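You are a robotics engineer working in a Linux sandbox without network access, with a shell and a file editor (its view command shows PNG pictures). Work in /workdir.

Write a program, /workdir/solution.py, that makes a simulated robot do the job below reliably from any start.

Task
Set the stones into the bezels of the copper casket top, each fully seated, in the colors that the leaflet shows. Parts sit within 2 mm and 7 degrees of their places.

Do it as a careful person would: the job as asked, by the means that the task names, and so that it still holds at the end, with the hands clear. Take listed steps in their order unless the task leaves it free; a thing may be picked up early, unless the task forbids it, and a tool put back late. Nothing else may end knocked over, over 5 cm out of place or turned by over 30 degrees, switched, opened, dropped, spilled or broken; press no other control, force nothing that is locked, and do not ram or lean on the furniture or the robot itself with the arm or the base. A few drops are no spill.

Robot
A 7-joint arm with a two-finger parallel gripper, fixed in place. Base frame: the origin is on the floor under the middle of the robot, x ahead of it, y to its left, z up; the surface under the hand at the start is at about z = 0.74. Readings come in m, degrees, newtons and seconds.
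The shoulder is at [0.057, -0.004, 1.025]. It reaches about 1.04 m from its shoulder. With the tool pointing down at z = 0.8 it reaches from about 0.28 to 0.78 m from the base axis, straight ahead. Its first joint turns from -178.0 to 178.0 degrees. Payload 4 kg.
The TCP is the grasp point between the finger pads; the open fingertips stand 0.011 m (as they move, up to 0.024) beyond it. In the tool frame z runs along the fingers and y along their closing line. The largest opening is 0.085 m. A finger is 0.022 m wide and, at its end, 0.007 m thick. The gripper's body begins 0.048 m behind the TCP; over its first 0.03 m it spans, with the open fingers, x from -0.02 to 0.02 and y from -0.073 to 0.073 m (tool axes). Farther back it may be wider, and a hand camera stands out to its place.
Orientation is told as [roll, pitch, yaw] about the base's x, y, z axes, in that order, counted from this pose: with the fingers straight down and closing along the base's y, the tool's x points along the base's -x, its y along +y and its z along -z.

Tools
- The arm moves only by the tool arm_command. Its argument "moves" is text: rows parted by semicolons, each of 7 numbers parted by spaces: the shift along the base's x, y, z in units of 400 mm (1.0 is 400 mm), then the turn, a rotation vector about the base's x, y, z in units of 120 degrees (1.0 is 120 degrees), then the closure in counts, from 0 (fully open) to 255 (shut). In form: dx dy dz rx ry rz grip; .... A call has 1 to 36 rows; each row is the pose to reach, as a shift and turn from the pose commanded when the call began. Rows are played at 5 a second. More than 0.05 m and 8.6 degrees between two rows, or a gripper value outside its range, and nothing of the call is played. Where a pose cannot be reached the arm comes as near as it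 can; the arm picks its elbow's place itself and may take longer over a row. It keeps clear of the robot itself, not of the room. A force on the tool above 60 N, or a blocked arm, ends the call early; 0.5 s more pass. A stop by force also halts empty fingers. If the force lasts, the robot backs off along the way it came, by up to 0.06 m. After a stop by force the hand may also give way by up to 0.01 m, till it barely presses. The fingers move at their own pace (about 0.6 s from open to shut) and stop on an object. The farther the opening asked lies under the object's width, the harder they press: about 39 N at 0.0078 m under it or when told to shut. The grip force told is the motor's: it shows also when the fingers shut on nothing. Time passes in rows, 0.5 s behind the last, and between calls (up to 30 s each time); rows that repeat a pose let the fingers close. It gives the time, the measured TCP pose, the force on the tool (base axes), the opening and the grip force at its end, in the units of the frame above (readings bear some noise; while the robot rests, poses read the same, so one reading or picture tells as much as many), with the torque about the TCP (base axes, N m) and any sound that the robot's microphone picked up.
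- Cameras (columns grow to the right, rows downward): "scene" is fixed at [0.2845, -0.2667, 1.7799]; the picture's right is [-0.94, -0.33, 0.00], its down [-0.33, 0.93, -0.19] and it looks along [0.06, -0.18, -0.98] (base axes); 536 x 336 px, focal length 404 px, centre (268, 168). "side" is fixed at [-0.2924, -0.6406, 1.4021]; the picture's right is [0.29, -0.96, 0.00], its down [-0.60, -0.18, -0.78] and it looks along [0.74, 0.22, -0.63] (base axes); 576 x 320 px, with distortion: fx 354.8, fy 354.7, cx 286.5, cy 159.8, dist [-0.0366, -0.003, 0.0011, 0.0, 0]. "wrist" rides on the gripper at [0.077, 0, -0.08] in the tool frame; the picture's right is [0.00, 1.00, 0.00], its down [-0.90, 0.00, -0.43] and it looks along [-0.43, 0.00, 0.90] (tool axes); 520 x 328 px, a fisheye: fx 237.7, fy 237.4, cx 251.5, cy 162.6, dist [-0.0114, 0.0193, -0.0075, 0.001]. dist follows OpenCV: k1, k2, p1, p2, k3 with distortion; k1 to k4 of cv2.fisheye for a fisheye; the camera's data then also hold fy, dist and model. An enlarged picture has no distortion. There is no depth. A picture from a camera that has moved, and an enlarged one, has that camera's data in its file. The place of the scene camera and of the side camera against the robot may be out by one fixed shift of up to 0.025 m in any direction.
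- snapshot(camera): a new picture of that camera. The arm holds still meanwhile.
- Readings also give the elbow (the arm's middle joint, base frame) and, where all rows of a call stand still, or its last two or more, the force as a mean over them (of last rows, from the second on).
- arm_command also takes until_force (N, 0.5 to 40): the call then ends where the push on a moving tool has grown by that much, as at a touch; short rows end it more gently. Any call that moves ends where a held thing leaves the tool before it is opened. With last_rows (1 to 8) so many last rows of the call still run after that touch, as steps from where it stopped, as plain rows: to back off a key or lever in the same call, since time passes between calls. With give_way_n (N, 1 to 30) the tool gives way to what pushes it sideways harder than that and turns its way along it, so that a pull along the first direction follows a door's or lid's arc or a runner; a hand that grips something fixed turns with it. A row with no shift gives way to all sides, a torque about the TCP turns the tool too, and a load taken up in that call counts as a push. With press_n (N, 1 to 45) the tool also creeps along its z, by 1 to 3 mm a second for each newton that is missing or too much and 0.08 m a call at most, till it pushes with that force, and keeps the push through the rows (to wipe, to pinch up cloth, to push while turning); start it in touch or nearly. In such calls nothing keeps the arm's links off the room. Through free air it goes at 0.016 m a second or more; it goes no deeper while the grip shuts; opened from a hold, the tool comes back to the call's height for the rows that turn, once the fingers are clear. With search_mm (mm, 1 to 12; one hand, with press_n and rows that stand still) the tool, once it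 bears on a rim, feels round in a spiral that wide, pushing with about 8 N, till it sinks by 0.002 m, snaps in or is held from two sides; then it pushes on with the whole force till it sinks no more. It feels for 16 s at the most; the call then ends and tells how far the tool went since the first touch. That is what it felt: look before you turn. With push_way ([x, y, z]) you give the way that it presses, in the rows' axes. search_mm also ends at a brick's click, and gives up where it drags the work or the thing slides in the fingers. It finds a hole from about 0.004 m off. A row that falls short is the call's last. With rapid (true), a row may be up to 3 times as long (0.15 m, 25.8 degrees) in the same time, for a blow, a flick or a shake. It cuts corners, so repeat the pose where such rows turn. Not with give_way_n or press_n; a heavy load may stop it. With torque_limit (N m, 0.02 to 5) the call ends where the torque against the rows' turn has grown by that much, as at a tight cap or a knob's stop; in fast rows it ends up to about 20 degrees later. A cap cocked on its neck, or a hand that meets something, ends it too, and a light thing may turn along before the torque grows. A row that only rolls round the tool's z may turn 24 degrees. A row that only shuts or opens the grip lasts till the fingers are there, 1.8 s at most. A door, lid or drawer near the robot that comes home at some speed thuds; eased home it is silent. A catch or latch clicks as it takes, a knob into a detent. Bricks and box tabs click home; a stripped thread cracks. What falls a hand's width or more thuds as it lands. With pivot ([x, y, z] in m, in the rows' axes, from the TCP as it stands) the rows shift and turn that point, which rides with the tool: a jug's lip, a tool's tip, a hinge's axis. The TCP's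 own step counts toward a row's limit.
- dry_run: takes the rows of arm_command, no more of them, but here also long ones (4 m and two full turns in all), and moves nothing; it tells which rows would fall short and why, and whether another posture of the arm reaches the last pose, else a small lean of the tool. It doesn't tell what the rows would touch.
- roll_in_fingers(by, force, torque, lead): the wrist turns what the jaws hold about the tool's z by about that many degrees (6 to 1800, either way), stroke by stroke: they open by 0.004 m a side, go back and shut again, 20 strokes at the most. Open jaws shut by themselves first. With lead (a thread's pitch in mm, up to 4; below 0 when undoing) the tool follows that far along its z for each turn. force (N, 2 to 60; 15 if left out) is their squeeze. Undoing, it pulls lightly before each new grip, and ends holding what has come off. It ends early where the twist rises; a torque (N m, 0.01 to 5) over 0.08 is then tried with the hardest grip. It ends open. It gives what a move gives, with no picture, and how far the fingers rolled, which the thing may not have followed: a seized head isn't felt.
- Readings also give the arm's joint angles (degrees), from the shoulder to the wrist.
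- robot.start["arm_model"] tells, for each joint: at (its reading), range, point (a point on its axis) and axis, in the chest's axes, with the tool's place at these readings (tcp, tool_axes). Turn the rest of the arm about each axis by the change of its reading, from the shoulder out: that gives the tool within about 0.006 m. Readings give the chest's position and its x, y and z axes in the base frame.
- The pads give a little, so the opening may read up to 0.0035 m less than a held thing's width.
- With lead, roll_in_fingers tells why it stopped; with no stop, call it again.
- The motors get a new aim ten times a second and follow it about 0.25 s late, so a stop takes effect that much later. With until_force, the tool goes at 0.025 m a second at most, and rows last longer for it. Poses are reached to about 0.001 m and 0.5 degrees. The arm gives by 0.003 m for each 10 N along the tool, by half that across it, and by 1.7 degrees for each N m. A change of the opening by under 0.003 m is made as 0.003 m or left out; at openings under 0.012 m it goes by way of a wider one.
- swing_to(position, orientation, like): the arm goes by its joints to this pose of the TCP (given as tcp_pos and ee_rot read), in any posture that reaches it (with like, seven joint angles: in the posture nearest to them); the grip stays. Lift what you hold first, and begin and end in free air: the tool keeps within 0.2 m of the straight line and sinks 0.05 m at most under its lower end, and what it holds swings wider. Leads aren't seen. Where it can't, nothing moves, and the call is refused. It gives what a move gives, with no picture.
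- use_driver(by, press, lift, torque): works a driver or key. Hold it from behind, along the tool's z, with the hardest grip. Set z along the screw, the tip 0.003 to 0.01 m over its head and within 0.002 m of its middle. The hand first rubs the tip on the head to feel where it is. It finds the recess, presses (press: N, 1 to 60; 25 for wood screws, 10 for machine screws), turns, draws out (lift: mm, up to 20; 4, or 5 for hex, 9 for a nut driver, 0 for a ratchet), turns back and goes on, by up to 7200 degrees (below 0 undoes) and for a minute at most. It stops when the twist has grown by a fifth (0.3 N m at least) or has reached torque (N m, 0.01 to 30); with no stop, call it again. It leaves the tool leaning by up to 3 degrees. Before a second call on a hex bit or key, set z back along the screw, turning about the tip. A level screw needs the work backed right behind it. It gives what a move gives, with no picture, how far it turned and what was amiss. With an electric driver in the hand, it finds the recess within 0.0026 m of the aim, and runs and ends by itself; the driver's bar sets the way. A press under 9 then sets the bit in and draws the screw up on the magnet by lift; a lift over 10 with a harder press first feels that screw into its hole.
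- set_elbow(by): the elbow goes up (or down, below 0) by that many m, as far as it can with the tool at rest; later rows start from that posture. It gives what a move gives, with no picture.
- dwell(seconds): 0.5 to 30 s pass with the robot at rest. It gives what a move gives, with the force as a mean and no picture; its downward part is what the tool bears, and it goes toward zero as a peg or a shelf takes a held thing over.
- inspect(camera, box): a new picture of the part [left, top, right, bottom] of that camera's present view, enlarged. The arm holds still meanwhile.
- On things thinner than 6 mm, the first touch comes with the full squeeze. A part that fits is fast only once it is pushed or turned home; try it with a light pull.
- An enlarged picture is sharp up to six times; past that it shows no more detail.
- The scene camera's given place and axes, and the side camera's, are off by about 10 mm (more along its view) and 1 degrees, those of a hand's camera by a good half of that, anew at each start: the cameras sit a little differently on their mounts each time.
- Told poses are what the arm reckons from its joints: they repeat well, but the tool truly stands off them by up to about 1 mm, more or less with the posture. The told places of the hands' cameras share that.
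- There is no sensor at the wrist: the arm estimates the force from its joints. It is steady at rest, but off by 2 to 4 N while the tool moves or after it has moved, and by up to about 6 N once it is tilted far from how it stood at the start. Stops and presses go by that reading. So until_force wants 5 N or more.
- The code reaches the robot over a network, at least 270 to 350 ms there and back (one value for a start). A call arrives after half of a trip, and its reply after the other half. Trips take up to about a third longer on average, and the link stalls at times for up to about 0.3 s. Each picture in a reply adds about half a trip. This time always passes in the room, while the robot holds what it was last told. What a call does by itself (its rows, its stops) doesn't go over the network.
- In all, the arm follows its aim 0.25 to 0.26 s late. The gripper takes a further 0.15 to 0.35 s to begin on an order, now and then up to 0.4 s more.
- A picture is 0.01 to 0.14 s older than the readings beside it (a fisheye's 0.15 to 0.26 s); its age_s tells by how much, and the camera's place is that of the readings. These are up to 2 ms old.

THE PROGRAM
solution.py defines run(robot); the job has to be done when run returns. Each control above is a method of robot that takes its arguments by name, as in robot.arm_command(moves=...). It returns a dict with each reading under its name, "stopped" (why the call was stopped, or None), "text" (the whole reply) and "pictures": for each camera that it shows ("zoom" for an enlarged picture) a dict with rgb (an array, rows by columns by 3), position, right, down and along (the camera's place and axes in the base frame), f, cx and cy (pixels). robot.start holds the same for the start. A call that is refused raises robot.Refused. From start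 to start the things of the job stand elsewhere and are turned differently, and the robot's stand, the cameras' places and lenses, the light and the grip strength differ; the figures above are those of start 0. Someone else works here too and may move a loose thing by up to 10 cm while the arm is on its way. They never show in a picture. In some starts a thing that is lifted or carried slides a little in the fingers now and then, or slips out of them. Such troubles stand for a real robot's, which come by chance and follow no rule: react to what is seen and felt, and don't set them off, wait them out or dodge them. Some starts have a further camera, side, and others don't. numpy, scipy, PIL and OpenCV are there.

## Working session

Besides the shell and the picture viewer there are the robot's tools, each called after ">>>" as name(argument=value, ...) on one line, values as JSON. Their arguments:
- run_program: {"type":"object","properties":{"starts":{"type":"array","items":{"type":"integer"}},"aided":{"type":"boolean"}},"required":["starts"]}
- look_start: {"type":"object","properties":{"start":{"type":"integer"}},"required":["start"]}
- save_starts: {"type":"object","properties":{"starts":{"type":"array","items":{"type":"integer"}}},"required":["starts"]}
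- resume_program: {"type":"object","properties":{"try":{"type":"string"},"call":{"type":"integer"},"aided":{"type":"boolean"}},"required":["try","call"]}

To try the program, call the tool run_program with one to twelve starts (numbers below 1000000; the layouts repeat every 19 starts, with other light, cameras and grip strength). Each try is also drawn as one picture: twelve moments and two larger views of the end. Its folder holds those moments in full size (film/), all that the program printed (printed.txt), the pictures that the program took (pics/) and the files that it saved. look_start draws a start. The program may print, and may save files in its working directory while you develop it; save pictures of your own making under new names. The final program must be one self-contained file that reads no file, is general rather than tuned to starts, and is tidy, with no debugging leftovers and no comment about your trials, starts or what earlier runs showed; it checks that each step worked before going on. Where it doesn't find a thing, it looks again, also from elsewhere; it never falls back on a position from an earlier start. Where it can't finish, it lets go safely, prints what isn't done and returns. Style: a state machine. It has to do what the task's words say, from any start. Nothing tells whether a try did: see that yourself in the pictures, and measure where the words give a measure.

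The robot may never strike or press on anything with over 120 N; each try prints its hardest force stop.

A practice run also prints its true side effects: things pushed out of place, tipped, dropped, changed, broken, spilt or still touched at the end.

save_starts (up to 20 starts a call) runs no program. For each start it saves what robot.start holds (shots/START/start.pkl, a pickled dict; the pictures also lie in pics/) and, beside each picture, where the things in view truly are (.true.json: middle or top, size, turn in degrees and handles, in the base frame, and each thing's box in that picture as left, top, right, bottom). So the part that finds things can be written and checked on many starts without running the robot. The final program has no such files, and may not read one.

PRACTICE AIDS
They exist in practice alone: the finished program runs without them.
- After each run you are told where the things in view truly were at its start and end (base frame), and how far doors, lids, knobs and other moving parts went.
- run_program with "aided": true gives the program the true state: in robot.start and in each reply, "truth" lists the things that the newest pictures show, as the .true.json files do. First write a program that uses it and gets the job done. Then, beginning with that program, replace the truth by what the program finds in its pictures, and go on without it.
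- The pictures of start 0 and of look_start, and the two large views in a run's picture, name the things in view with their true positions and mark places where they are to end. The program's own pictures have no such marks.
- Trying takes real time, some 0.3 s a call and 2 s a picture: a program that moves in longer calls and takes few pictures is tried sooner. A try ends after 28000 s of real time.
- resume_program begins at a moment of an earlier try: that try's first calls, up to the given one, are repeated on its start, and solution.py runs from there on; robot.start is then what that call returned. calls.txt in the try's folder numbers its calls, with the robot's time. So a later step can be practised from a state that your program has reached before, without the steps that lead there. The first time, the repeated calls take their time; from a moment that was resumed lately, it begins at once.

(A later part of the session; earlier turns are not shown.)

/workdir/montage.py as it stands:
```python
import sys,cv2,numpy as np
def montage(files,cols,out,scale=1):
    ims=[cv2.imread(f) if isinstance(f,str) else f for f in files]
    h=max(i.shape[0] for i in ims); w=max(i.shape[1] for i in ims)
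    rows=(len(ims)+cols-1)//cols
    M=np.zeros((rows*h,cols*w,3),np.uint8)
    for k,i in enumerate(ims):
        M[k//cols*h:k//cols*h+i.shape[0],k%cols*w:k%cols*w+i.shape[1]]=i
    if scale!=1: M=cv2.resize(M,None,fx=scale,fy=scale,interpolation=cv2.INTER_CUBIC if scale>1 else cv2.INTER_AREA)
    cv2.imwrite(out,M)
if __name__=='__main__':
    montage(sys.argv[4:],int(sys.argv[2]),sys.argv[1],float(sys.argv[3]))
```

```bash
cd /workdir && cat src/p1_basics.py src/p3_arm.py
```

```text
"""Sets the cabochons into the bezels of the casket top, in the colours that the leaflet shows.

Lengths are metres and angles degrees unless a name or a comment says otherwise.
"""
from dataclasses import dataclass, field
from functools import cached_property

import cv2
import numpy as np
from scipy.optimize import least_squares
from scipy.spatial.transform import Rotation

MM = 0.001
UP = np.array([0.0, 0.0, 1.0])


# ---------------------------------------------------------------- geometry

def unit(v):
    return v / np.maximum(np.linalg.norm(v, axis=-1, keepdims=True), 1e-12)


def wrap(angle):
    return (angle + 180.0) % 360.0 - 180.0


def heading(v):
    return np.degrees(np.arctan2(v[..., 1], v[..., 0]))


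def level(angle):
    """The level unit vector(s) of a heading."""
    a = np.radians(angle)
    return np.stack([np.cos(a), np.sin(a), np.zeros_like(a)], axis=-1)


def angle_between(a, b):
    return np.degrees(np.arccos(np.clip((unit(a) * unit(b)).sum(-1), -1.0, 1.0)))


def turn(vector):
    return Rotation.from_rotvec(vector, degrees=True).as_matrix()


def turn_vector(matrix):
    return Rotation.from_matrix(matrix).as_rotvec(degrees=True)


def yaw(angle):
    return turn(np.multiply.outer(angle, UP))


def swing(a, b):
    """The rotation vector of the shortest turn that takes direction a to direction b."""
    axis = np.cross(a, b)
    axis = axis + 1e-9 * np.cross(a, [0.6, 0.8, 0.0])
    return unit(axis) * angle_between(a, b)[..., None]


@dataclass(eq=False)
class Pose:
    """A frame, or a stack of frames: axes as the columns of R, origin p."""
    R: np.ndarray
    p: np.ndarray

    def __matmul__(self, other):
        return Pose(self.R @ other.R, (self.R @ other.p[..., None])[..., 0] + self.p)

    def __getitem__(self, index):
        return Pose(self.R[index], self.p[index])

    @staticmethod
    def stack(poses):
        return Pose(np.array([q.R for q in poses]), np.array([q.p for q in poses]))

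    def inverse(self):
        back = np.swapaxes(self.R, -1, -2)
        return Pose(back, -(back @ self.p[..., None])[..., 0])

    def place(self, points):
        return points @ np.swapaxes(self.R, -1, -2) + self.p[..., None, :]

    def local(self, points):
        return (points - self.p) @ self.R

    def shifted(self, by):
        return Pose(self.R, self.p + by)

    def backed(self, by):
        return self.shifted(-by * self.R[..., 2])


def flat_pose(x, y, z, angle):
    return Pose(yaw(angle), np.array([x, y, z]))


# ---------------------------------------------------------------- the parts

STONE_HEIGHT = 17.0 * MM
WALL_HEIGHT = 12.2 * MM
CHAMFER = 1.2 * MM
RIM_WIDTH = 3.1 * MM
BEZEL_DEPTH = 5.3 * MM
RIM_HEIGHT = 25.3 * MM
CASKET_HALF = np.array([0.130, 0.096])
PLATE_HALF = np.array([0.119, 0.0865])
BOARD_HALF = np.array([0.105, 0.1075])
BOARD_HEIGHT = 9.0 * MM


class Shape:
    """A cabochon: an upright wall under a dome. Its origin is the middle of its flat base."""

    def __init__(self, name, arcs, turns, flanks):
        """arcs: (x, y, radius in mm, last heading) of one half of the outline; turns: the
        turns that leave it alike; flanks: the headings of the sides that it can lie on."""
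        self.name, self.turns, self.flanks = name, np.array(turns, float), level(np.array(flanks, float))
        points, normals, first = [], [], 0.0
        for x, y, radius, last in arcs:
            ways = level(np.linspace(first, last, int((last - first) / 9) + 2))
            points.append((np.array([x, y, 0.0]) + radius * ways) * MM)
            normals.append(ways)
            first = last
        self.outline, self.normals = (np.vstack([half, half[::-1] * [1, -1, 1]])
                                      for half in (np.vstack(points), np.vstack(normals)))
        self.half = self.outline.max(0)[:2]
        self.vertices = self._rings(self.outline, self.normals, 2)
        self.skin = self._rings(*self.evenly(96), 9)
        self.middle = UP * STONE_HEIGHT / 2

    @staticmethod
    def _rings(outline, normals, wall_rings):
        rings = [outline - CHAMFER * normals]
        rings += [outline + UP * z for z in np.linspace(CHAMFER, WALL_HEIGHT, wall_rings)]
        rings += [outline * np.cos(a) + UP * (WALL_HEIGHT + (STONE_HEIGHT - WALL_HEIGHT) * np.sin(a))
                  for a in np.radians([20, 38, 55, 76])]
        return np.vstack(rings)

    def evenly(self, count):
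        """Evenly spaced points of the outline, with their normals."""
        run = np.r_[0, np.cumsum(np.linalg.norm(np.diff(self.outline, axis=0), axis=1))]
        at = np.linspace(0, run[-1], count, endpoint=False)
        points, normals = (np.stack([np.interp(at, run, c) for c in rows.T], axis=1)
                           for rows in (self.outline, self.normals))
        return points, unit(normals)

    @cached_property
    def _support_table(self):
        rise = np.radians(np.arange(-90, 91, 2))[:, None, None]
        ways = np.cos(rise) * level(np.arange(-180.0, 181.0, 2)) + np.sin(rise) * UP
        return np.array([(row @ self.vertices.T).max(1) for row in ways])

    def support(self, ways):
        """About how far the stone stands out from its origin along each of these directions."""
        row = np.rint(np.degrees(np.arcsin(np.clip(ways[..., 2], -1, 1))) / 2).astype(int) + 45
        return self._support_table[row, np.rint(heading(ways) / 2).astype(int) + 90]

    def mismatch(self, a, b):
        """The angle between two orientations, not counting turns that leave the stone alike."""
        if self is ROUND:
            return angle_between(a[..., 2], b[..., 2])
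        traces = [(a * (b @ yaw(t))).sum((-1, -2)) for t in self.turns]
        return np.degrees(np.arccos(np.clip((np.max(traces, axis=0) - 1) / 2, -1, 1)))


ROUND = Shape("round", [(0, 0, 12, 180)], range(0, 360, 15), range(0, 360, 15))
TEARDROP = Shape("teardrop", [(7, 0, 10, 90), (7, -27.1, 37.1, 128.4), (-14.5, 0, 2.5, 180)], [0], [108, -108])
LEAF = Shape("leaf", [(17.5, 0, 2.5, 49.2), (0, -20.3, 29.3, 130.8), (-17.5, 0, 2.5, 180)], [0, 180], [90, -90])
SQUARE = Shape("square", [(6.5, 6.5, 2.5, 90), (-6.5, 6.5, 2.5, 180)], [0, 90, 180, 270], [0, 90, 180, 270])
ASSEMBLY_ORDER = [ROUND, TEARDROP, LEAF, SQUARE]


@dataclass(eq=False)
class Bezel:
    """A place of the casket top. The casket's frame lies in the middle of the rims' top faces."""
    shape: Shape
    pose: Pose
    colour: str = ""
    filled: bool = False

    @cached_property
    def rim(self):
        points, normals = self.shape.evenly(48)
        return self.pose.place(points + RIM_WIDTH * normals), normals @ self.pose.R.T

    @cached_property
    def centroid(self):
        return np.append(centroid(self.rim[0][:, :2] / MM) * MM, 0.0)

    @property
    def seat(self):
        return self.pose.shifted(-BEZEL_DEPTH * UP)


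def centroid(polygon):
    m = cv2.moments(np.float32(polygon))
    return np.array([m["m10"], m["m01"]]) / m["m00"] if m["m00"] else np.mean(polygon, axis=0)


def casket_bezels():
    corners = [(1, 1), (-1, 1), (1, -1), (-1, -1)]
    return ([Bezel(ROUND, flat_pose(0, 0, 0, 0))]
            + [Bezel(TEARDROP, Pose(yaw(a), 0.0441 * level(a))) for a in 90.0 + 72 * np.arange(5)]
            + [Bezel(LEAF, flat_pose(0.09315 * i, 0.02405 * j, 0, 24.5 * i * j)) for i, j in corners]
            + [Bezel(SQUARE, flat_pose(0.0981 * i, 0.0661 * j, 0, 0)) for i, j in corners])


# ---------------------------------------------------------------- the arm

FULL_OPENING = 0.085
PAD_HALF = 0.011
HAND_DOWN = np.diag([1.0, -1.0, -1.0])


def tip_reach(opening):
    """How far the fingertips stand beyond the TCP at an opening."""
    return 0.0242 - 0.057 + np.sqrt(0.057 ** 2 - (opening / 2 - 0.006) ** 2)


def tool_axes(camera_heading, pitch=0.0):
    """The tool's axes with the hand camera toward a heading; a pitch over 0 leans the camera down."""
    return yaw(camera_heading) @ turn([0, pitch, 0]) @ HAND_DOWN


def lean_and_heading(R):
    """Splits the tool's axes into a lean from the plumb line (a rotation vector) and a heading."""
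    lean = swing(-UP, R[..., 2])
    return lean, heading((turn(-lean) @ R)[..., 0])


class Arm:
    """The robot's controls, spoken to in absolute poses."""
    ROW_TURN = 8.0

    def __init__(self, robot):
        self.robot, self.reading = robot, robot.start
        self.opening = FULL_OPENING
        self.lens = robot.start["pictures"]["wrist"]
        self.told_camera = self.pose.inverse() @ View(self.lens).told
        self.mount = Pose(np.eye(3), np.zeros(3))
        model = robot.start["arm_model"]
        joints = np.array(model["point"])
        self.shoulder = np.array(robot.start["chest position"]) + [*joints[0, :2], joints[1, 2]]
        self.upper_arm, self.forearm, self.hand = np.linalg.norm(
            np.diff([joints[1], joints[3], joints[5], model["tcp"]], axis=0), axis=1)

    @property
    def pose(self):
        axes = Rotation.from_euler("xyz", self.reading["ee_rot"], degrees=True).as_matrix()
        return Pose(axes @ np.diag([-1.0, 1.0, -1.0]), np.array(self.reading["tcp_pos"], float))

    @property
    def camera(self):
        """The hand camera in the tool's frame."""
        return self.told_camera @ self.mount

    @property
    def width(self):
        return self.reading["grip_width"]

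    def azimuth(self, point):
        return heading(point - self.shoulder)

    def spin(self, pose):
        """The hand camera's heading, counted from straight away from the shoulder."""
        return wrap(lean_and_heading(pose.R)[1] - self.azimuth(pose.p))

    def joints_of(self, pose):
        """The elbow and the wrist for a pose of the tool, with the elbow up."""
        wrist = pose.p - self.hand * pose.R[..., 2]
        span = np.linalg.norm(wrist - self.shoulder, axis=-1, keepdims=True)
        along = (wrist - self.shoulder) / span
        foot = np.minimum((span ** 2 + self.upper_arm ** 2 - self.forearm ** 2) / (2 * span), self.upper_arm)
        rise = unit(UP - along * along[..., 2:]) * np.sqrt(self.upper_arm ** 2 - foot ** 2)
        return self.shoulder + along * foot + rise, wrist

    def strain(self, pose):
        """0 for an easy pose; rises toward the joints' ends and is infinite beyond them."""
        elbow, wrist = self.joints_of(pose)
        span = np.linalg.norm(wrist - self.shoulder, axis=-1)
        spare = self.upper_arm + self.forearm - span
        fore, fingers = unit(wrist - elbow), pose.R[..., 2]
        side = unit(np.cross(UP, wrist - self.shoulder))
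        bend = angle_between(fore, fingers)
        roll = np.degrees(np.arctan2((fingers * side).sum(-1), (fingers * np.cross(side, fore)).sum(-1)))
        spin = np.abs(self.spin(pose))
        strain = (np.maximum(0.05 - spare, 0) * 10 + np.maximum(0.36 - span, 0) * 10
                  + np.maximum(spin - 110, 0) / 100 + np.maximum(25 - bend, 0) / 25
                  + np.maximum(np.abs(roll) - 80, 0) / 40)
        return np.where((spare < 0.014) | (span < 0.28) | (bend > 108) | (spin > 160), np.inf, strain)

    def line(self, start, goal, step=0.045):
        """Poses along a straight line; the hand turns the way that keeps its last joint in range."""
        (lean0, head0), (lean1, _) = lean_and_heading(start.R), lean_and_heading(goal.R)
        spin0, spin1, last_joint = self.spin(start), self.spin(goal), self.reading["joint angles"][6]
        if abs(spin0) > 120 and angle_between(start.R[:, 0], self.pose.R[:, 0]) < 5:
            spin0 = last_joint + wrap(spin0 - last_joint)
        by = wrap(self.azimuth(goal.p) - self.azimuth(start.p)) + spin1 - spin0
        if np.linalg.norm(turn_vector(goal.R @ start.R.T)) < 15 and np.linalg.norm(goal.p - start.p) < 0.2:
            by = wrap(by)
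        angle = np.hypot(by, np.linalg.norm(lean1 - lean0))
        count = int(max(np.linalg.norm(goal.p - start.p) / step, angle / (0.9 * self.ROW_TURN))) + 1
        return [Pose(turn(lean0 + (lean1 - lean0) * k) @ tool_axes(head0 + by * k), start.p + (goal.p - start.p) * k)
                for k in np.arange(1, count + 1) / count]

    def _rows(self, poses, opening):
        here = self.pose
        counts = round(255 * (1 - np.clip(opening / FULL_OPENING, 0, 1)))
        rows = [np.r_[(q.p - here.p) / 0.4, turn_vector(q.R @ here.R.T) / 120] for q in poses]
        return ";".join(" ".join(f"{v:.6f}" for v in row) + f" {counts}" for row in rows)

    def play(self, poses, opening=None, **options):
        """Goes through these poses; False if the move was cut short."""
        self.opening = self.opening if opening is None else opening
        while poses:
            turned = [np.linalg.norm(turn_vector(q.R @ self.pose.R.T)) for q in poses[:36]]
            count = next((k for k, angle in enumerate(turned) if angle > 165), len(turned))
            self.reading = self.robot.arm_command(moves=self._rows(poses[:count], self.opening), **options)
            if self.reading["stopped"] or np.linalg.norm(self.pose.p - poses[count - 1].p) > 0.006:
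                return False
            poses = poses[count:]
        return True

    def move(self, goal, step=0.045, opening=None, **options):
        return self.play(self.line(self.pose, goal, step), opening, **options)

    def grip(self, opening):
        self.opening = opening
        self.reading = self.robot.arm_command(moves=self._rows([self.pose] * 2, opening))

    def picture(self, target, half):
        """An enlarged picture from the hand camera: about `half` to each side of a point."""
        ray = (self.pose @ self.camera).local(target)
        middle = unit(ray[:2]) * np.radians(angle_between(ray, UP)) * self.lens["f"] + [self.lens["cx"], self.lens["cy"]]
        extent = np.arctan2(half, np.linalg.norm(ray)) * self.lens["f"]
        size = np.array(self.lens["rgb"].shape[1::-1])
        box = np.r_[np.clip(middle - extent, 0, size - 40), np.clip(middle + extent, 40, size)]
        reply = self.robot.inspect(camera="wrist", box=[int(round(v)) for v in box])
        return View(reply["pictures"]["zoom"], self.mount)

    def viewpoint(self, target, R, distance, dip=-8.0):
        """The tool's pose that shows a point at a distance, dip degrees under the picture's middle."""
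        ray = np.array([0, np.sin(np.radians(dip)), np.cos(np.radians(dip))]) * distance
        return Pose(R, target - R @ self.camera.place(ray[None])[0])
```

```bash
cd /workdir && cat src/p2_vision.py
```

```text
# ---------------------------------------------------------------- pictures

# A pixel has a colour where a*u + b*v + c > 0 for all its rows; u = log(R/G), v = log(B/G).
COLOURS = {
    "yellow": [(0, -1, -0.62), (-1, -1, -0.27), (1, -1, -0.62)],
    "purple": [(0.4, 1, -0.22), (1, -0.15, 0), (-0.3, 1, 0)],
    "green": [(-0.8, -0.5, -0.40), (-1, 0.1, 0)],
    "blue": [(-0.3, 1, -0.20), (-1, 0.25, 0.05)],
    "red": [(1, 0.8, -0.45), (0.35, -1, 0)],
}
COPPER = [(1, -1, -0.62), (-0.3, -1, -0.05), (1, 0.5, -0.1)]
TABLE = [(-1, 0, -0.03), (0, -1, -0.03), (1, 0, 0.4), (0, 1, 0.55)]


class View:
    """A picture with its camera. mount corrects the told place of the camera."""

    def __init__(self, picture, mount=None):
        self.rgb, self.f = picture["rgb"], picture["f"]
        self.centre = np.array([picture["cx"], picture["cy"]]) - 0.5
        axes = np.array([picture["right"], picture["down"], picture["along"]], float).T
        self.told = Pose(Rotation.from_matrix(axes).as_matrix(), np.array(picture["position"], float))
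        self.pose = self.told if mount is None else self.told @ mount
        self.size = np.array(self.rgb.shape[1::-1])

    @cached_property
    def smooth(self):
        return cv2.GaussianBlur(self.rgb.astype(np.float32), (0, 0), 0.7)

    @cached_property
    def chroma(self):
        logs = np.log(self.smooth + 8)
        return logs[..., 0] - logs[..., 1], logs[..., 2] - logs[..., 1]

    def score(self, rows):
        u, v = self.chroma
        return np.min([a * u + b * v + c for a, b, c in rows], axis=0).astype(np.float32)

    def project(self, points):
        q = self.pose.local(points)
        return q[..., :2] / np.maximum(q[..., 2:], 1e-3) * self.f + self.centre

    def rays(self, pixels):
        flat = (pixels - self.centre) / self.f
        return np.concatenate([flat, np.ones_like(flat[..., :1])], axis=-1) @ self.pose.R.T

    def hit(self, pixels, z):
        """Where the pixels' rays meet the level plane z."""
        rays = self.rays(pixels)
        return self.pose.p + rays * (z - self.pose.p[2]) / np.minimum(rays[..., 2:], -1e-3)

    def inside(self, pixels, border=0):
        return ((pixels >= border) & (pixels <= self.size - 1 - border)).all(-1)

    def pixel_size(self, point):
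        return max(self.pose.local(point)[2], 0.01) / self.f

    def cover(self, solids, grow=0):
        """A mask of the pixels that these convex solids (point sets) cover."""
        mask = np.zeros(self.rgb.shape[:2], np.uint8)
        for points in solids:
            points = points[self.pose.local(points)[:, 2] > 0.02]
            if len(points) > 2:
                hull = cv2.convexHull(np.rint(self.project(points)).astype(np.int32))
                cv2.fillConvexPoly(mask, hull, 1)
        return (cv2.dilate(mask, disc(grow)) if grow else mask) > 0


def disc(radius):
    side = 2 * int(np.ceil(radius)) + 1
    return cv2.getStructuringElement(cv2.MORPH_ELLIPSE, (side, side))


def sample(image, pixels):
    grid = np.float32(pixels).reshape(-1, pixels.shape[-2], 2)
    values = cv2.remap(image, grid, None, cv2.INTER_LINEAR, borderMode=cv2.BORDER_REPLICATE)
    return values.reshape(pixels.shape[:-1] + image.shape[2:])


def regions(mask, least):
    """The outer contours of a mask's regions of at least that many pixels."""
    contours, _ = cv2.findContours(np.uint8(mask), cv2.RETR_EXTERNAL, cv2.CHAIN_APPROX_NONE)
    return [c[:, 0] for c in contours if cv2.contourArea(c) >= least]


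def hull_of(points):
    return cv2.convexHull(np.float32(points))[:, 0].astype(float)


def area_of(polygon):
    return cv2.contourArea(np.float32(polygon))


# ---------------------------------------------------------------- the casket

def copper_plates(view, least=40):
    """Each copper region of a picture, as its hull and the hulls of its holes."""
    zoom = 2
    score = cv2.resize(view.score(COPPER), None, fx=zoom, fy=zoom, interpolation=cv2.INTER_LINEAR)
    contours, tree = cv2.findContours(np.uint8(score > 0), cv2.RETR_CCOMP, cv2.CHAIN_APPROX_NONE)
    plates = {}
    for contour, (_, _, _, parent) in zip(contours, tree[0] if contours else []):
        if parent >= 0 and cv2.contourArea(contour) > least * zoom ** 2:
            plates.setdefault(parent, []).append(contour)

    def outline(contour):
        return (hull_of(contour[:, 0]) + 0.5) / zoom - 0.5

    return [(outline(contours[k]), [outline(h) for h in holes]) for k, holes in plates.items()]


def align(model, seen):
    """The level pose that lays the model's points best on the seen ones."""
    a, b = model - model.mean(0), seen - seen.mean(0)
    R = yaw(np.degrees(np.arctan2(np.cross(a, b)[:, 2].sum(), (a * b)[:, :2].sum())))
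    return Pose(R, seen.mean(0) - R @ model.mean(0))


def match_casket(view, bezels, z):
    """The casket's rough pose from the holes in the copper, with (bezel, hole) pairs; or None."""
    holes = [h for _, found in copper_plates(view) for h in found]
    prints = [view.hit(h, z)[:, :2] / MM for h in holes]
    keep = [k for k, p in enumerate(prints) if 350 < area_of(p) < 1500]
    if len(keep) < 7:
        return None
    seen = np.array([[*centroid(prints[k]) * MM, z] for k in keep])
    model = np.array([b.centroid for b in bezels])

    def misses(pose):
        return np.linalg.norm(pose.place(model)[..., None, :] - seen, axis=-1)

    angles = np.repeat(np.arange(0.0, 360.0, 3.0), 3 * len(seen))
    anchors = np.tile(np.repeat(model[:3], len(seen), axis=0), (120, 1))
    trials = Pose(yaw(angles), np.tile(seen, (360, 1))) @ Pose(np.eye(3), -anchors)
    pose = trials[np.minimum(misses(trials).min(-1), 0.012).sum(-1).argmin()]
    for _ in range(3):
        miss = misses(pose)
        near = np.flatnonzero(miss.min(1) < 0.009)
        if len(near) < 7 or (near < 6).sum() < 4:
            return None
        pose = align(model[near], seen[miss[near].argmin(1)])
    return pose, [(bezels[k], holes[keep[miss[k].argmin()]]) for k in near]


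def calibrate(sightings, casket):
    """The hand camera's mount and the casket's pose from (view, matches) of several sides."""
    def unpack(x):
        return Pose(turn(x[3:6]), x[:3] * MM), flat_pose(*(casket.p + x[6:9] * MM), heading(casket.R[:, 0]) + x[9])

    def residuals(x):
        mount, pose = unpack(x)
        out = [x[:3] / 8, x[3:6] / 0.5]
        for view, matches in sightings:
            view.pose = view.told @ mount
            for bezel, hole in matches:
                rim = pose.local(view.hit(hole, pose.p[2]))[:, :2] / MM
                out.append((polygon_middle(rim) - bezel.centroid[:2] / MM))
        return np.concatenate(out)

    fit = least_squares(residuals, np.zeros(10), loss="soft_l1")
    return *unpack(fit.x), np.median(np.abs(fit.fun[6:])) * MM


def polygon_middle(polygon):
    following = np.roll(polygon, -1, axis=0)
    areas = polygon[:, 0] * following[:, 1] - polygon[:, 1] * following[:, 0]
    return ((polygon + following) * areas[:, None]).sum(0) / (3 * areas.sum())


def track_casket(view, bezels, casket, hidden, reach=3 * MM):
    """Fits the casket's pose to the outer edges of its rims; None if too few of them fit."""
    points, normals = (np.vstack(rows) for rows in zip(*(b.rim for b in bezels)))
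    u, v = view.chroma
    warmth, hidden, pose = u - v, np.float32(hidden), casket
    for span in (reach, 1.5 * MM, 1.2 * MM):
        steps = np.linspace(-span - MM, span + MM, 41)
        pixels = view.project(pose.place(points[:, None] + normals[:, None] * steps[:, None]))
        profile = sample(warmth, pixels)
        rise = np.gradient(profile, axis=1)
        width = int(np.ceil(0.8 * MM / (steps[1] - steps[0])))
        inner, outer = np.roll(profile, width, axis=1), np.roll(profile, -width, axis=1)
        usable = (np.abs(inner) < 0.5) & (outer > 0.65) & (outer - inner > 0.4) & (np.abs(steps) <= span)
        usable &= view.inside(pixels, 4) & (sample(hidden, pixels) == 0)
        found = np.flatnonzero(usable.any(1))
        if len(found) < 30:
            return None
        peak = np.where(usable, rise, -1).argmax(1)[found]
        window = np.clip(peak[:, None] + np.arange(-width, width + 1), 0, len(steps) - 1)
        weights = np.maximum(rise[found[:, None], window], 1e-6) ** 2
        edges = (pixels[found[:, None], window] * weights[..., None]).sum(1) / weights.sum(1)[:, None]
        pivot = view.hit(edges, casket.p[2]).mean(0)

        def moved(x):
            R = yaw(x[3])
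            return Pose(R, pivot - R @ pivot + x[:3] * MM) @ casket

        def residuals(x):
            trial = moved(x)
            off = ((trial.local(view.hit(edges, trial.p[2])) - points[found]) * normals[found]).sum(1)
            return np.r_[(off / MM - x[4]) / 0.15, np.full(8, x[2] / 0.7), x[3] / 1.0, x[4] / 0.1]

        fit = least_squares(residuals, np.zeros(5), loss="cauchy" if span < reach else "soft_l1")
        pose = moved(fit.x)
    good = np.abs(fit.fun[:len(found)]) < 3
    ways = normals[found[good]][:, :2]
    if good.mean() < 0.6 or np.linalg.eigvalsh(ways.T @ ways)[0] < 8:
        return None
    return pose


# ---------------------------------------------------------------- a stone's pose

@dataclass(eq=False)
class Silhouette:
    """Planes through a camera that touch a stone: normals @ x <= offsets for all of the stone."""
    normals: np.ndarray
    offsets: np.ndarray
    camera: Pose

    @cached_property
    def sight(self):
        return -unit(self.normals.sum(0))


def silhouette(view, colour, near, within, hidden=None):
    """The silhouette of the stone of that colour that shows nearest to a point; or None."""
    pixel = view.pixel_size(near)
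    score = view.score(COLOURS[colour])
    if hidden is not None:
        score[hidden] = -1
    solid = cv2.morphologyEx(np.uint8(score > 0), cv2.MORPH_OPEN, disc(0.6 * MM / pixel))
    hulls = [hull_of(c) for c in regions(solid, 110 * (MM / pixel) ** 2)]
    away = [np.linalg.norm(centroid(h) - view.project(near)) * pixel for h in hulls]
    if not hulls or min(away) > within:
        return None
    hull = hulls[int(np.argmin(away))]
    if not view.inside(hull, 2).all():
        return None
    core = cv2.fillConvexPoly(np.zeros_like(solid), np.int32(hull), 1)
    apart = cv2.distanceTransform(1 - core, cv2.DIST_L2, 3) * pixel
    if colour == "green":
        lead = view.score(COLOURS[colour][:1])
        lowered = np.clip(np.percentile(lead[(apart > 2 * MM) & (apart < 4 * MM)], 98) + 0.13, -0.2, 0)
        score = np.where(score > -1, np.minimum(lead - lowered, view.score(COLOURS[colour][1:]) + 0.1), -1)
    score = np.where(apart < 2 * MM, score, -1).astype(np.float32)
    left, top, width, height = cv2.boundingRect(np.uint8(apart < 2.5 * MM))
    zoom = 3
    fine = cv2.resize(score[top:top + height, left:left + width], None, fx=zoom, fy=zoom)
    fine = cv2.morphologyEx(np.uint8(fine > 0), cv2.MORPH_OPEN, disc(0.4 * MM / pixel * zoom))
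    edge = (max(regions(fine, 0), key=area_of) + 0.5) / zoom - 0.5 + [left, top]
    ways = level(np.arange(0.0, 360.0, 6.0))[:, :2]
    extent = ((edge - view.centre) / view.f @ ways.T).max(0)
    normals = unit(np.c_[ways, -extent]) @ view.pose.R.T
    return Silhouette(normals, normals @ view.pose.p, view.pose)


@dataclass(eq=False)
class Fit:
    pose: Pose
    cost: float


class StoneFitter:
    """Finds the pose at which a shape touches the planes of some silhouettes."""
    NOISE = 0.15 * MM

    def __init__(self, shape, silhouettes):
        self.shape = shape
        self.normals = np.vstack([s.normals for s in silhouettes])
        self.offsets = np.concatenate([s.offsets for s in silhouettes])
        # Each picture may be shifted a little against the others, and its edges a little wide.
        slack, row = np.zeros((len(self.normals), 3 * len(silhouettes))), 0
        for k, s in enumerate(silhouettes):
            across = np.linalg.svd(s.sight[None])[2][1:].T
            rows = slice(row, row + len(s.normals))
            slack[rows, 3 * k:3 * k + 3] = np.c_[s.normals @ across * 0.25 * MM, np.full(len(s.normals), 0.04 * MM)]
            row = rows.stop
        self.linear = np.c_[self.normals * MM, slack] / self.NOISE
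        self.prior = np.diag(np.r_[np.full(3, 1e-6), np.ones(slack.shape[1])])
        self.solver = np.linalg.solve(self.linear.T @ self.linear + self.prior, self.linear.T)

    def search(self, keep=10):
        """The best fits over all orientations, best first."""
        k = np.arange(320)
        rise = 1 - (2 * k + 1) / len(k)
        ups = np.vstack([UP, np.sqrt(1 - rise ** 2)[:, None] * level(137.508 * k) + rise[:, None] * UP])
        spins = np.arange(0.0, 360.0 / len(self.shape.turns), 15.0 if self.shape is ROUND else 10.0)
        trials = (turn(swing(UP, ups))[:, None] @ yaw(spins)).reshape(-1, 3, 3)
        gaps = (self.offsets - self.shape.support(self.normals @ trials)) / self.NOISE
        left = gaps - gaps @ self.solver.T @ self.linear.T
        cost = np.minimum(np.abs(left), 8).mean(1)
        fits = []
        for _ in range(keep):
            R = trials[cost.argmin()]
            fits.append(self.refine(R))
            cost[self.shape.mismatch(trials, R) < 28] = np.inf
        return sorted(fits, key=lambda fit: fit.cost)

    def refine(self, R, height=None, stiffness=0.0):
        """The best fit near an orientation. height: (z, its uncertainty) of the stone's origin;
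        stiffness: how firmly the stone's up direction is kept, per degree."""
        up = R[:, 2]
        x = self.solver @ ((self.offsets - self.shape.support(self.normals @ R)) / self.NOISE)
        count = len(x)
        for softness in np.geomspace(4, 1, 12):
            corners = self.shape.vertices @ R.T
            touching = corners[(self.normals @ corners.T).argmax(1)]
            left = (self.offsets - (self.normals * touching).sum(1)) / self.NOISE - self.linear @ x
            # Faces seen at a grazing angle mirror their surroundings, so a silhouette may fall short.
            scale = np.where(left < 0, 1.0, 1.5) * softness
            weights = 1 / (1 + (left / scale) ** 2)
            J = np.c_[self.linear, np.radians(np.cross(touching, self.normals)) / self.NOISE]
            A, b = (J.T * weights) @ J, (J.T * weights) @ left
            A[:count, :count] += self.prior
            b[:count] -= self.prior @ x
            A[count:, count:] += 0.02 * np.eye(3) + stiffness ** 2 * (np.eye(3) - np.outer(up, up))
            b[count:] += stiffness ** 2 * swing(R[:, 2], up)
            if height is not None:
                A[2, 2] += (MM / height[1]) ** 2
                b[2] += (MM / height[1]) ** 2 * (height[0] / MM - x[2])
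            step = np.linalg.solve(A, b)
            x, R = x + step[:count], turn(step[count:]) @ R
        cost = (scale ** 2 * np.log1p((left / scale) ** 2)).sum() + x[3:] @ x[3:]
        return Fit(Pose(R, x[:3] * MM), cost / len(left))
```

```bash
cd /workdir && cat expbase.py explore3.py src/dev.py
```

```text
def say(a,tag,goal=None):
    r=a.reading; e='' if goal is None else 'err %s %s'%(((a.pose.p-goal.p)*1000).round(1),turn_vector(a.pose.R@goal.R.T).round(1))
    extra={k:v for k,v in r.items() if k not in ('stopped','text','t','tcp_pos','ee_rot','ft_force','moment','grip_width','grasp_force','joint angles','elbow',"joints allow a turn about the tool's z of",'chest position','chest axes','truth','pictures')}
    print(tag,'t',r['t'],'z %.1f'%(r['tcp_pos'][2]*1000),e,'F',r['ft_force'],'w %.1f'%(r['grip_width']*1000),r['grasp_force'],r['stopped'] or '',extra or '')
def hop(a,goal,z=0.85,**kw):
    h=a.pose; up=Pose(h.R,np.r_[h.p[:2],max(z,h.p[2])]); over=Pose(goal.R,np.r_[goal.p[:2],max(z,goal.p[2])])
    L=(a.line(h,up) if up.p[2]>h.p[2] else [])+a.line(up,over)+(a.line(over,goal) if over.p[2]>goal.p[2] else [])
    if not a.play(L,**kw): say(a,'HOP SHORT',goal)
def calib(a,c):
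    B=casket_bezels(); az=a.azimuth(c); S=[]
    sg=1 if a.reading['joint angles'][6]>0 else -1
    for h,pt in [(120,-10),(70,15),(0,-20),(-90,-20),(-90,15)]:
        hop(a,a.viewpoint(c,tool_axes(az+sg*h,pt),0.3)); v=a.picture(c,0.16); m=match_casket(v,B,0.765)
        if m: S.append((v,m[1])); ck=m[0]
    a.mount,ck,err=calibrate(S,ck); print('calib',len(S),a.mount.p*1000,turn_vector(a.mount.R),ck.p*1000,heading(ck.R[:,0]),err*1000)
    return B,ck
def look(a,col,sh,X):
    az=a.azimuth(X); sl=[]; far=np.linalg.norm((X-a.shoulder)[:2])>0.66
    for h,pt,dip in ([(0,-35,-10),(0,-20,12)] if far else [(0,-10,-18),(0,10,10)]):
        hop(a,a.viewpoint(X,tool_axes(az+h,pt),0.2,dip),z=0.82); sl.append(silhouette(a.picture(X,0.04),col,X,0.03))
    F=StoneFitter(sh,sl).search()
    for f in F: f.low=f.pose.place(sh.vertices)[:,2].min(); f.total=f.cost+min(abs(f.low-0.74),abs(f.low-0.749))**2/(2*MM)**2
    F.sort(key=lambda f:f.total); b=F[0]; o=[f for f in F if sh.mismatch(f.pose.R,b.pose.R)>25][0]
    print('look',col,'mid',b.pose.place(sh.middle[None])[0]*1000,'tilt %.1f yaw %.1f low %.1f cost %.2f; next tilt %.0f low %.1f cost %.2f'%(angle_between(b.pose.R[:,2],UP),heading(b.pose.R[:,0]),b.low*1000,b.cost,angle_between(o.pose.R[:,2],UP),o.low*1000,o.cost))
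    return b
def truth(a,name,X):
    a.robot.snapshot(camera='scene'); th=a.robot.log[-1][2]['truth']
    c=[t for t in th if name in t['name']]
    if c: t=min(c,key=lambda t:np.linalg.norm(np.array(t['centre'])-X)); print('   truth',t['name'],t['centre'],t['yaw'],t['tilt'],t['foot_top_z'])
def run(robot):
    a=Arm(robot); th=robot.start['truth']
    c=np.array(th[0]['centre'])+[0,0,0.012]
    B,ck=calib(a,c); az=a.azimuth(c)
    for h in (-25,15):
        hop(a,Pose(tool_axes(az+h,-55),c+[0,0,0.2]-0.03*level(az)+level(az+90)*h*0.002)); a.robot.inspect(camera='wrist',box=[100,0,400,260])
    X=np.array([0.24,-0.33,0.74])
    for h in (0,90):
        hop(a,Pose(tool_axes(h+8.),X+[0,0,.1]),opening=0.03); a.robot.snapshot(camera='side'); v=View(robot.start['pictures']['side']); u=v.project(a.pose.p+[0,0,0.08])
        a.robot.inspect(camera='side',box=[int(u[0]-60),int(max(0,u[1]-60)),int(u[0]+60),int(u[1]+60)])
    a.grip(0); say(a,'closed'); a.picture(a.pose.p-UP*0.02,0.03)
    g=Pose(tool_axes(0.),X+UP*0.032); hop(a,g); say(a,'over',g)
    a.move(g.shifted(-UP*0.012),step=0.001,until_force=6); say(a,'touch')
    for k in range(3): a.move(a.pose.shifted(UP*0.0007)); say(a,'back')
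    for col,sh,X,bz,off in [('yellow',ROUND,(.551,-.331,.757),B[0],(0,0)),('purple',TEARDROP,(.343,-.193,.748),B[1],(0,0)),('green',LEAF,(.423,-.315,.757),B[7],(1.3,0)),('blue',SQUARE,(.312,-.264,.748),B[10],(0,1.5)),('blue',SQUARE,(.477,-.365,.757),B[11],(2.2,0))]:
        X=np.array(X); f=look(a,col,sh,X); z=0.74 if X[2]<0.75 else 0.749
        S=flat_pose(*f.pose.place(sh.middle[None])[0][:2],z,heading(f.pose.R[:,0])); w=2*sh.half[1]
        best=None
        for t in sh.turns:
            for s in (0,180):
                G=Pose(tool_axes(s+t),np.array([0.007*(sh is TEARDROP),0,0.0068+tip_reach(w)]))
                for t2 in sh.turns:
                    seat=ck@bz.seat@Pose(yaw(t2),np.zeros(3)); cost=abs(a.spin(S@G))+abs(a.spin(seat@G))
                    if best is None or cost<best[0]: best=(cost,G,seat)
        _,G,seat=best; g=S@G
        hop(a,g.backed(0.03),opening=w+0.016); say(a,'pre',g.backed(0.03)); a.move(g,step=0.01); say(a,'down',g)
        a.grip(0); say(a,'grip'); 
        if a.reading['grasp_force']<10: a.grip(0); say(a,'grip')
        held=a.pose.inverse()@S
        goal=(seat@held.inverse()).shifted(UP*0.013); hop(a,goal,z=0.83); say(a,'hover',goal)
        v=a.picture(seat.p+UP*0.01,0.055); est=a.pose@held
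        sl=silhouette(v,col,est.p+UP*0.008,0.01); F=StoneFitter(sh,[sl]); f1=F.refine(est.R); f2=F.refine(est.R,(est.p[2],0.3*MM),0.5)
        for f in (f1,f2): print('  inhand',(a.pose.inverse()@f.pose).p*1000-held.p*1000,turn_vector(a.pose.R.T@f.pose.R@est.R.T@a.pose.R),round(f.cost,2))
        q=track_casket(v,[b for b in B if not b.filled],ck,v.cover([est.place(sh.vertices)],8)); print('  casket',None if q is None else (((q@bz.pose).p-(ck@bz.pose).p)*1000,heading(q.R[:,0])-heading(ck.R[:,0])))
        if q is not None: seat=q@ck.inverse()@seat
        held=a.pose.inverse()@f2.pose
        goal=seat@held.inverse(); goal=goal.shifted(goal.R@[off[0]*MM,off[1]*MM,0])
        a.move(goal.shifted(UP*0.0075)); say(a,'above',goal)
        a.play([goal.shifted(UP*k*MM) for k in (6,5,4,3,2,1,0,-1,-2,-3,-4)],until_force=7); say(a,'insert',goal)
        a.picture(seat.p+UP*0.01,0.035)
        a.play([a.pose.shifted(-UP*k*MM) for k in (1,2,3,4,5,6)],until_force=20); say(a,'press',goal)
        a.move(Pose(goal.R,np.r_[a.pose.p[:2],a.pose.p[2]+0.002]),step=0.001); say(a,'pull',goal)
        a.move(a.pose.shifted(UP*0.002),step=0.001,until_force=6); say(a,'pull',goal)
        a.move(a.pose.shifted(-UP*0.006),step=0.001,until_force=7); say(a,'again',goal)
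        a.grip(w+0.008); say(a,'open',goal); a.move(a.pose.shifted(UP*0.04)); a.picture(seat.p+UP*0.01,0.035); truth(a,col,seat.p); print('   seat',seat.p*1000,heading(seat.R[:,0])); bz.filled=True


class Recorder:
    def __init__(self, robot):
        import pickle
        self._r, self.start, self.Refused, self.log = robot, robot.start, robot.Refused, [('start', {}, robot.start)]
    def __getattr__(self, name):
        f = getattr(self._r, name)
        def call(**kw):
            try: r = f(**kw)
            except self.Refused as e:
                self.log.append((name, kw, str(e))); raise
            self.log.append((name, kw, r)); return r
        return call
    def save(self):
        import pickle; pickle.dump(self.log, open('rec.pkl', 'wb'))

_run = run
def run(robot):
    np.set_printoptions(suppress=True, linewidth=200, precision=2)
    rec = Recorder(robot)
    try: _run(rec)
    finally: rec.save()
```

```bash
cd /workdir && P=runs/006_start1/pics && python3 montage.py v/a.png 3 1 $P/015_zoom.png $P/017_zoom.png $P/021_zoom.png $P/025_zoom.png $P/027_zoom.png $P/045_zoom.png && python3 montage.py v/b.png 3 1 $P/049_zoom.png $P/057_zoom.png $P/036_zoom.png $P/061_zoom.png $P/063_zoom.png $P/070_zoom.png; cat runs/006_start1/calls.txt | cut -c1-200 | head -80
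```

```text
1 2.7 s arm_command
2 3.0 s inspect
3 5.7 s arm_command
4 6.0 s inspect
5 9.4 s arm_command
6 9.7 s inspect
7 13.6 s arm_command
8 13.9 s inspect
9 16.7 s arm_command
10 17.0 s inspect
11 23.2 s arm_command
12 23.5 s inspect
13 26.1 s arm_command
14 26.4 s inspect
15 29.8 s arm_command
16 30.1 s snapshot
17 30.6 s inspect
18 34.6 s arm_command
19 34.9 s snapshot
20 35.4 s inspect
21 37.1 s arm_command
22 37.5 s inspect
23 41.8 s arm_command
24 45.0 s arm_command
25 46.0 s arm_command
26 47.0 s arm_command
27 48.1 s arm_command
28 51.2 s arm_command
29 51.5 s inspect
30 53.8 s arm_command
31 54.1 s inspect
32 57.2 s arm_command
33 58.7 s arm_command
34 60.5 s arm_command
35 63.5 s arm_command
36 63.8 s inspect
37 65.1 s arm_command
38 67.9 s arm_command
39 68.2 s inspect
40 70.4 s arm_command
41 71.8 s arm_command
42 73.2 s arm_command
43 75.4 s arm_command
44 77.0 s arm_command
45 78.0 s arm_command
46 78.3 s inspect
47 78.8 s snapshot
48 81.4 s arm_command
49 81.8 s inspect
50 83.5 s arm_command
51 83.8 s inspect
52 88.2 s arm_command
53 89.8 s arm_command
54 91.6 s arm_command
55 95.0 s arm_command
56 95.3 s inspect
```

View /workdir/v/a.png

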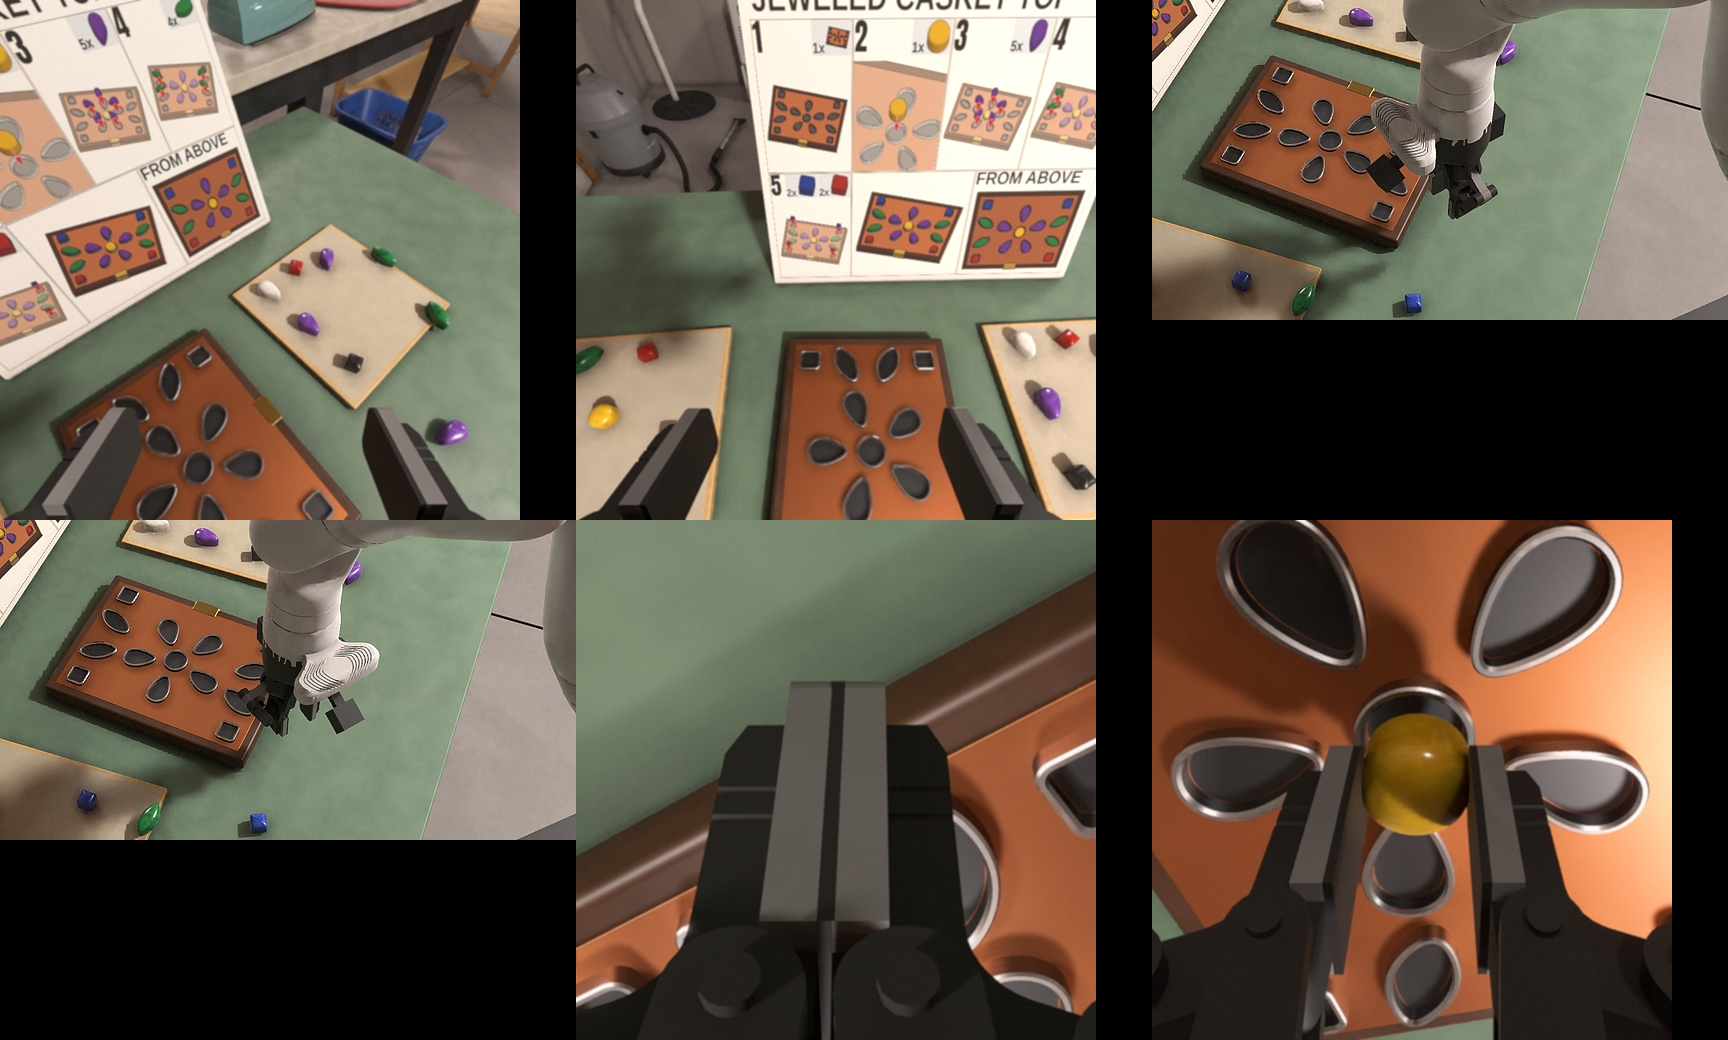

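View /workdir/v/b.png

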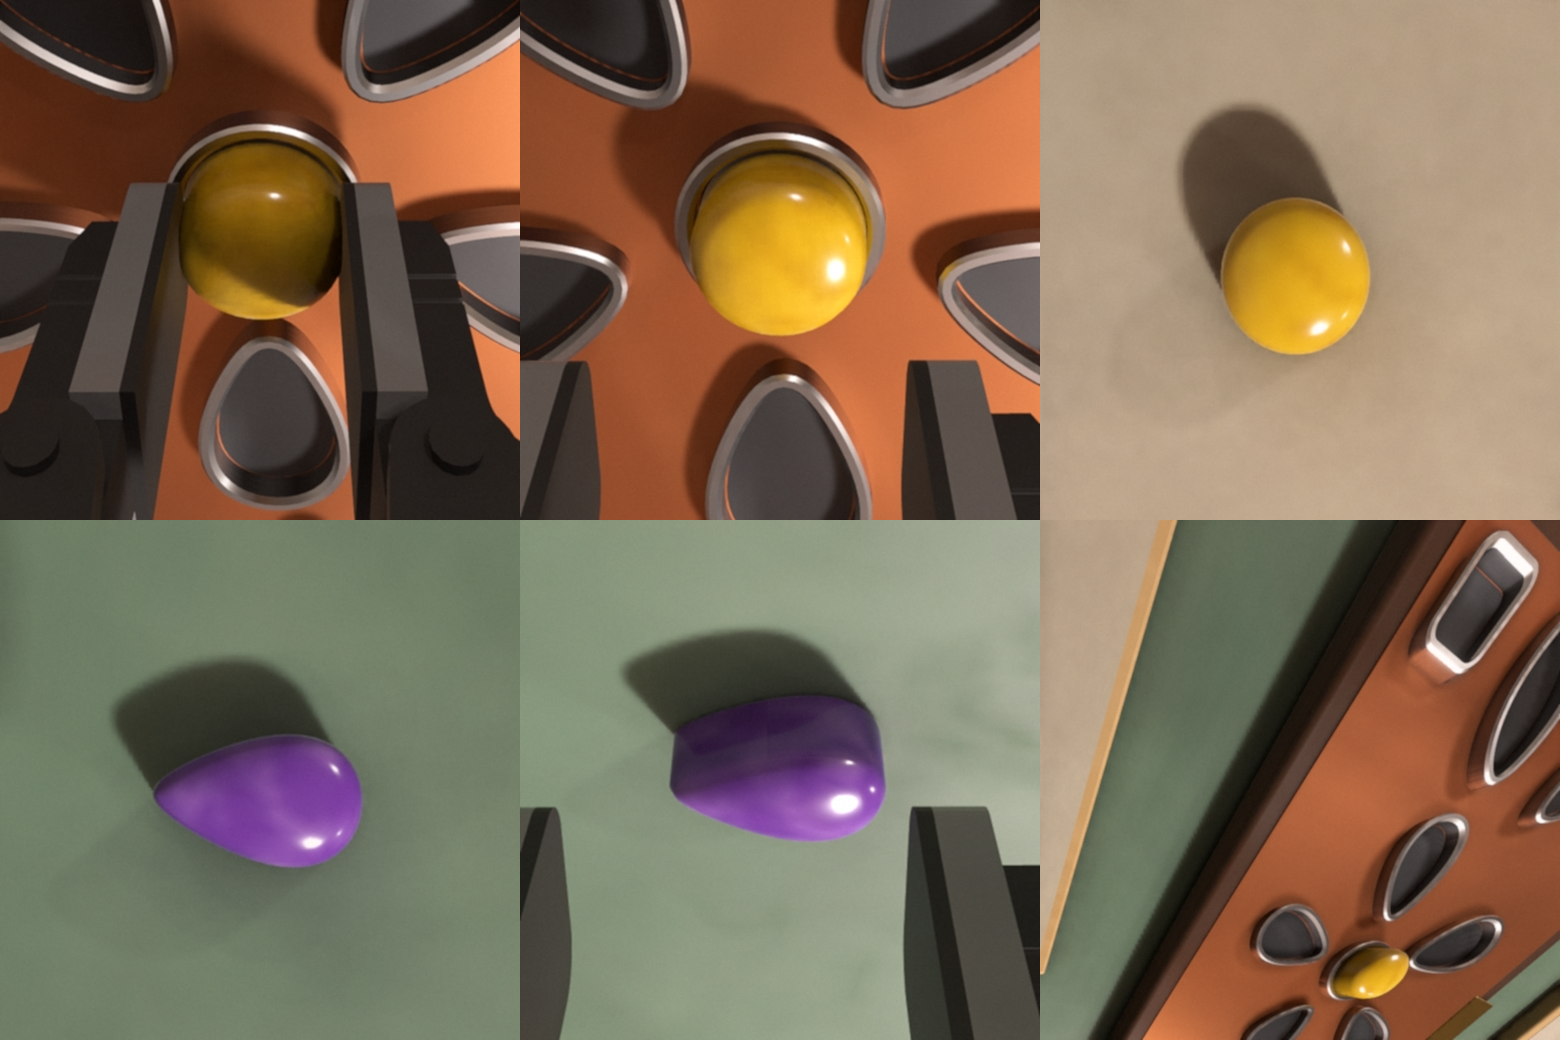

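```bash
cd /workdir
python3 montage.py v/a.png 4 0.85 $(for i in 0 2 3 4 5 6 8 10 12 13 14 16 17 18 7 9; do echo shots/$i/pics/000_scene.png; done); ls shots/0/pics; python3 -c "
import json
d=json.load(open('shots/13/pics/000_scene.true.json')); print(type(d), len(d))
for t in (d if isinstance(d,list) else d['things'])[:4]: print(t)
"
```

```text
000_scene.json
000_scene.png
000_scene.true.json
000_side.json
000_side.png
000_side.true.json
000_wrist.json
000_wrist.png
000_wrist.true.json
<class 'dict'> 2
{'name': 'copper casket top', 'centre': [0.425, -0.422, 0.753], 'size': [0.26, 0.192, 0.026], 'yaw': -137.0, 'tilt': 0, 'foot_top_z': [0.74, 0.766], 'box': [231, 117, 318, 206]}
{'name': 'yellow round cabochon', 'centre': [0.555, -0.285, 0.757], 'size': [0.024, 0.024, 0.017], 'yaw': 124.0, 'tilt': 0, 'foot_top_z': [0.749, 0.766], 'box': [240, 114, 247, 121]}
{'name': 'purple teardrop cabochon', 'centre': [0.744, -0.255, 0.757], 'size': [0.034, 0.02, 0.017], 'yaw': -106.0, 'tilt': 0, 'foot_top_z': [0.749, 0.766], 'box': [244, 69, 252, 76]}
{'name': 'purple teardrop cabochon', 'centre': [0.235, -0.774, 0.749], 'size': [0.034, 0.02, 0.017], 'yaw': 156.0, 'tilt': 90, 'foot_top_z': [0.734, 0.764], 'box': [367, 234, 376, 245]}
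```

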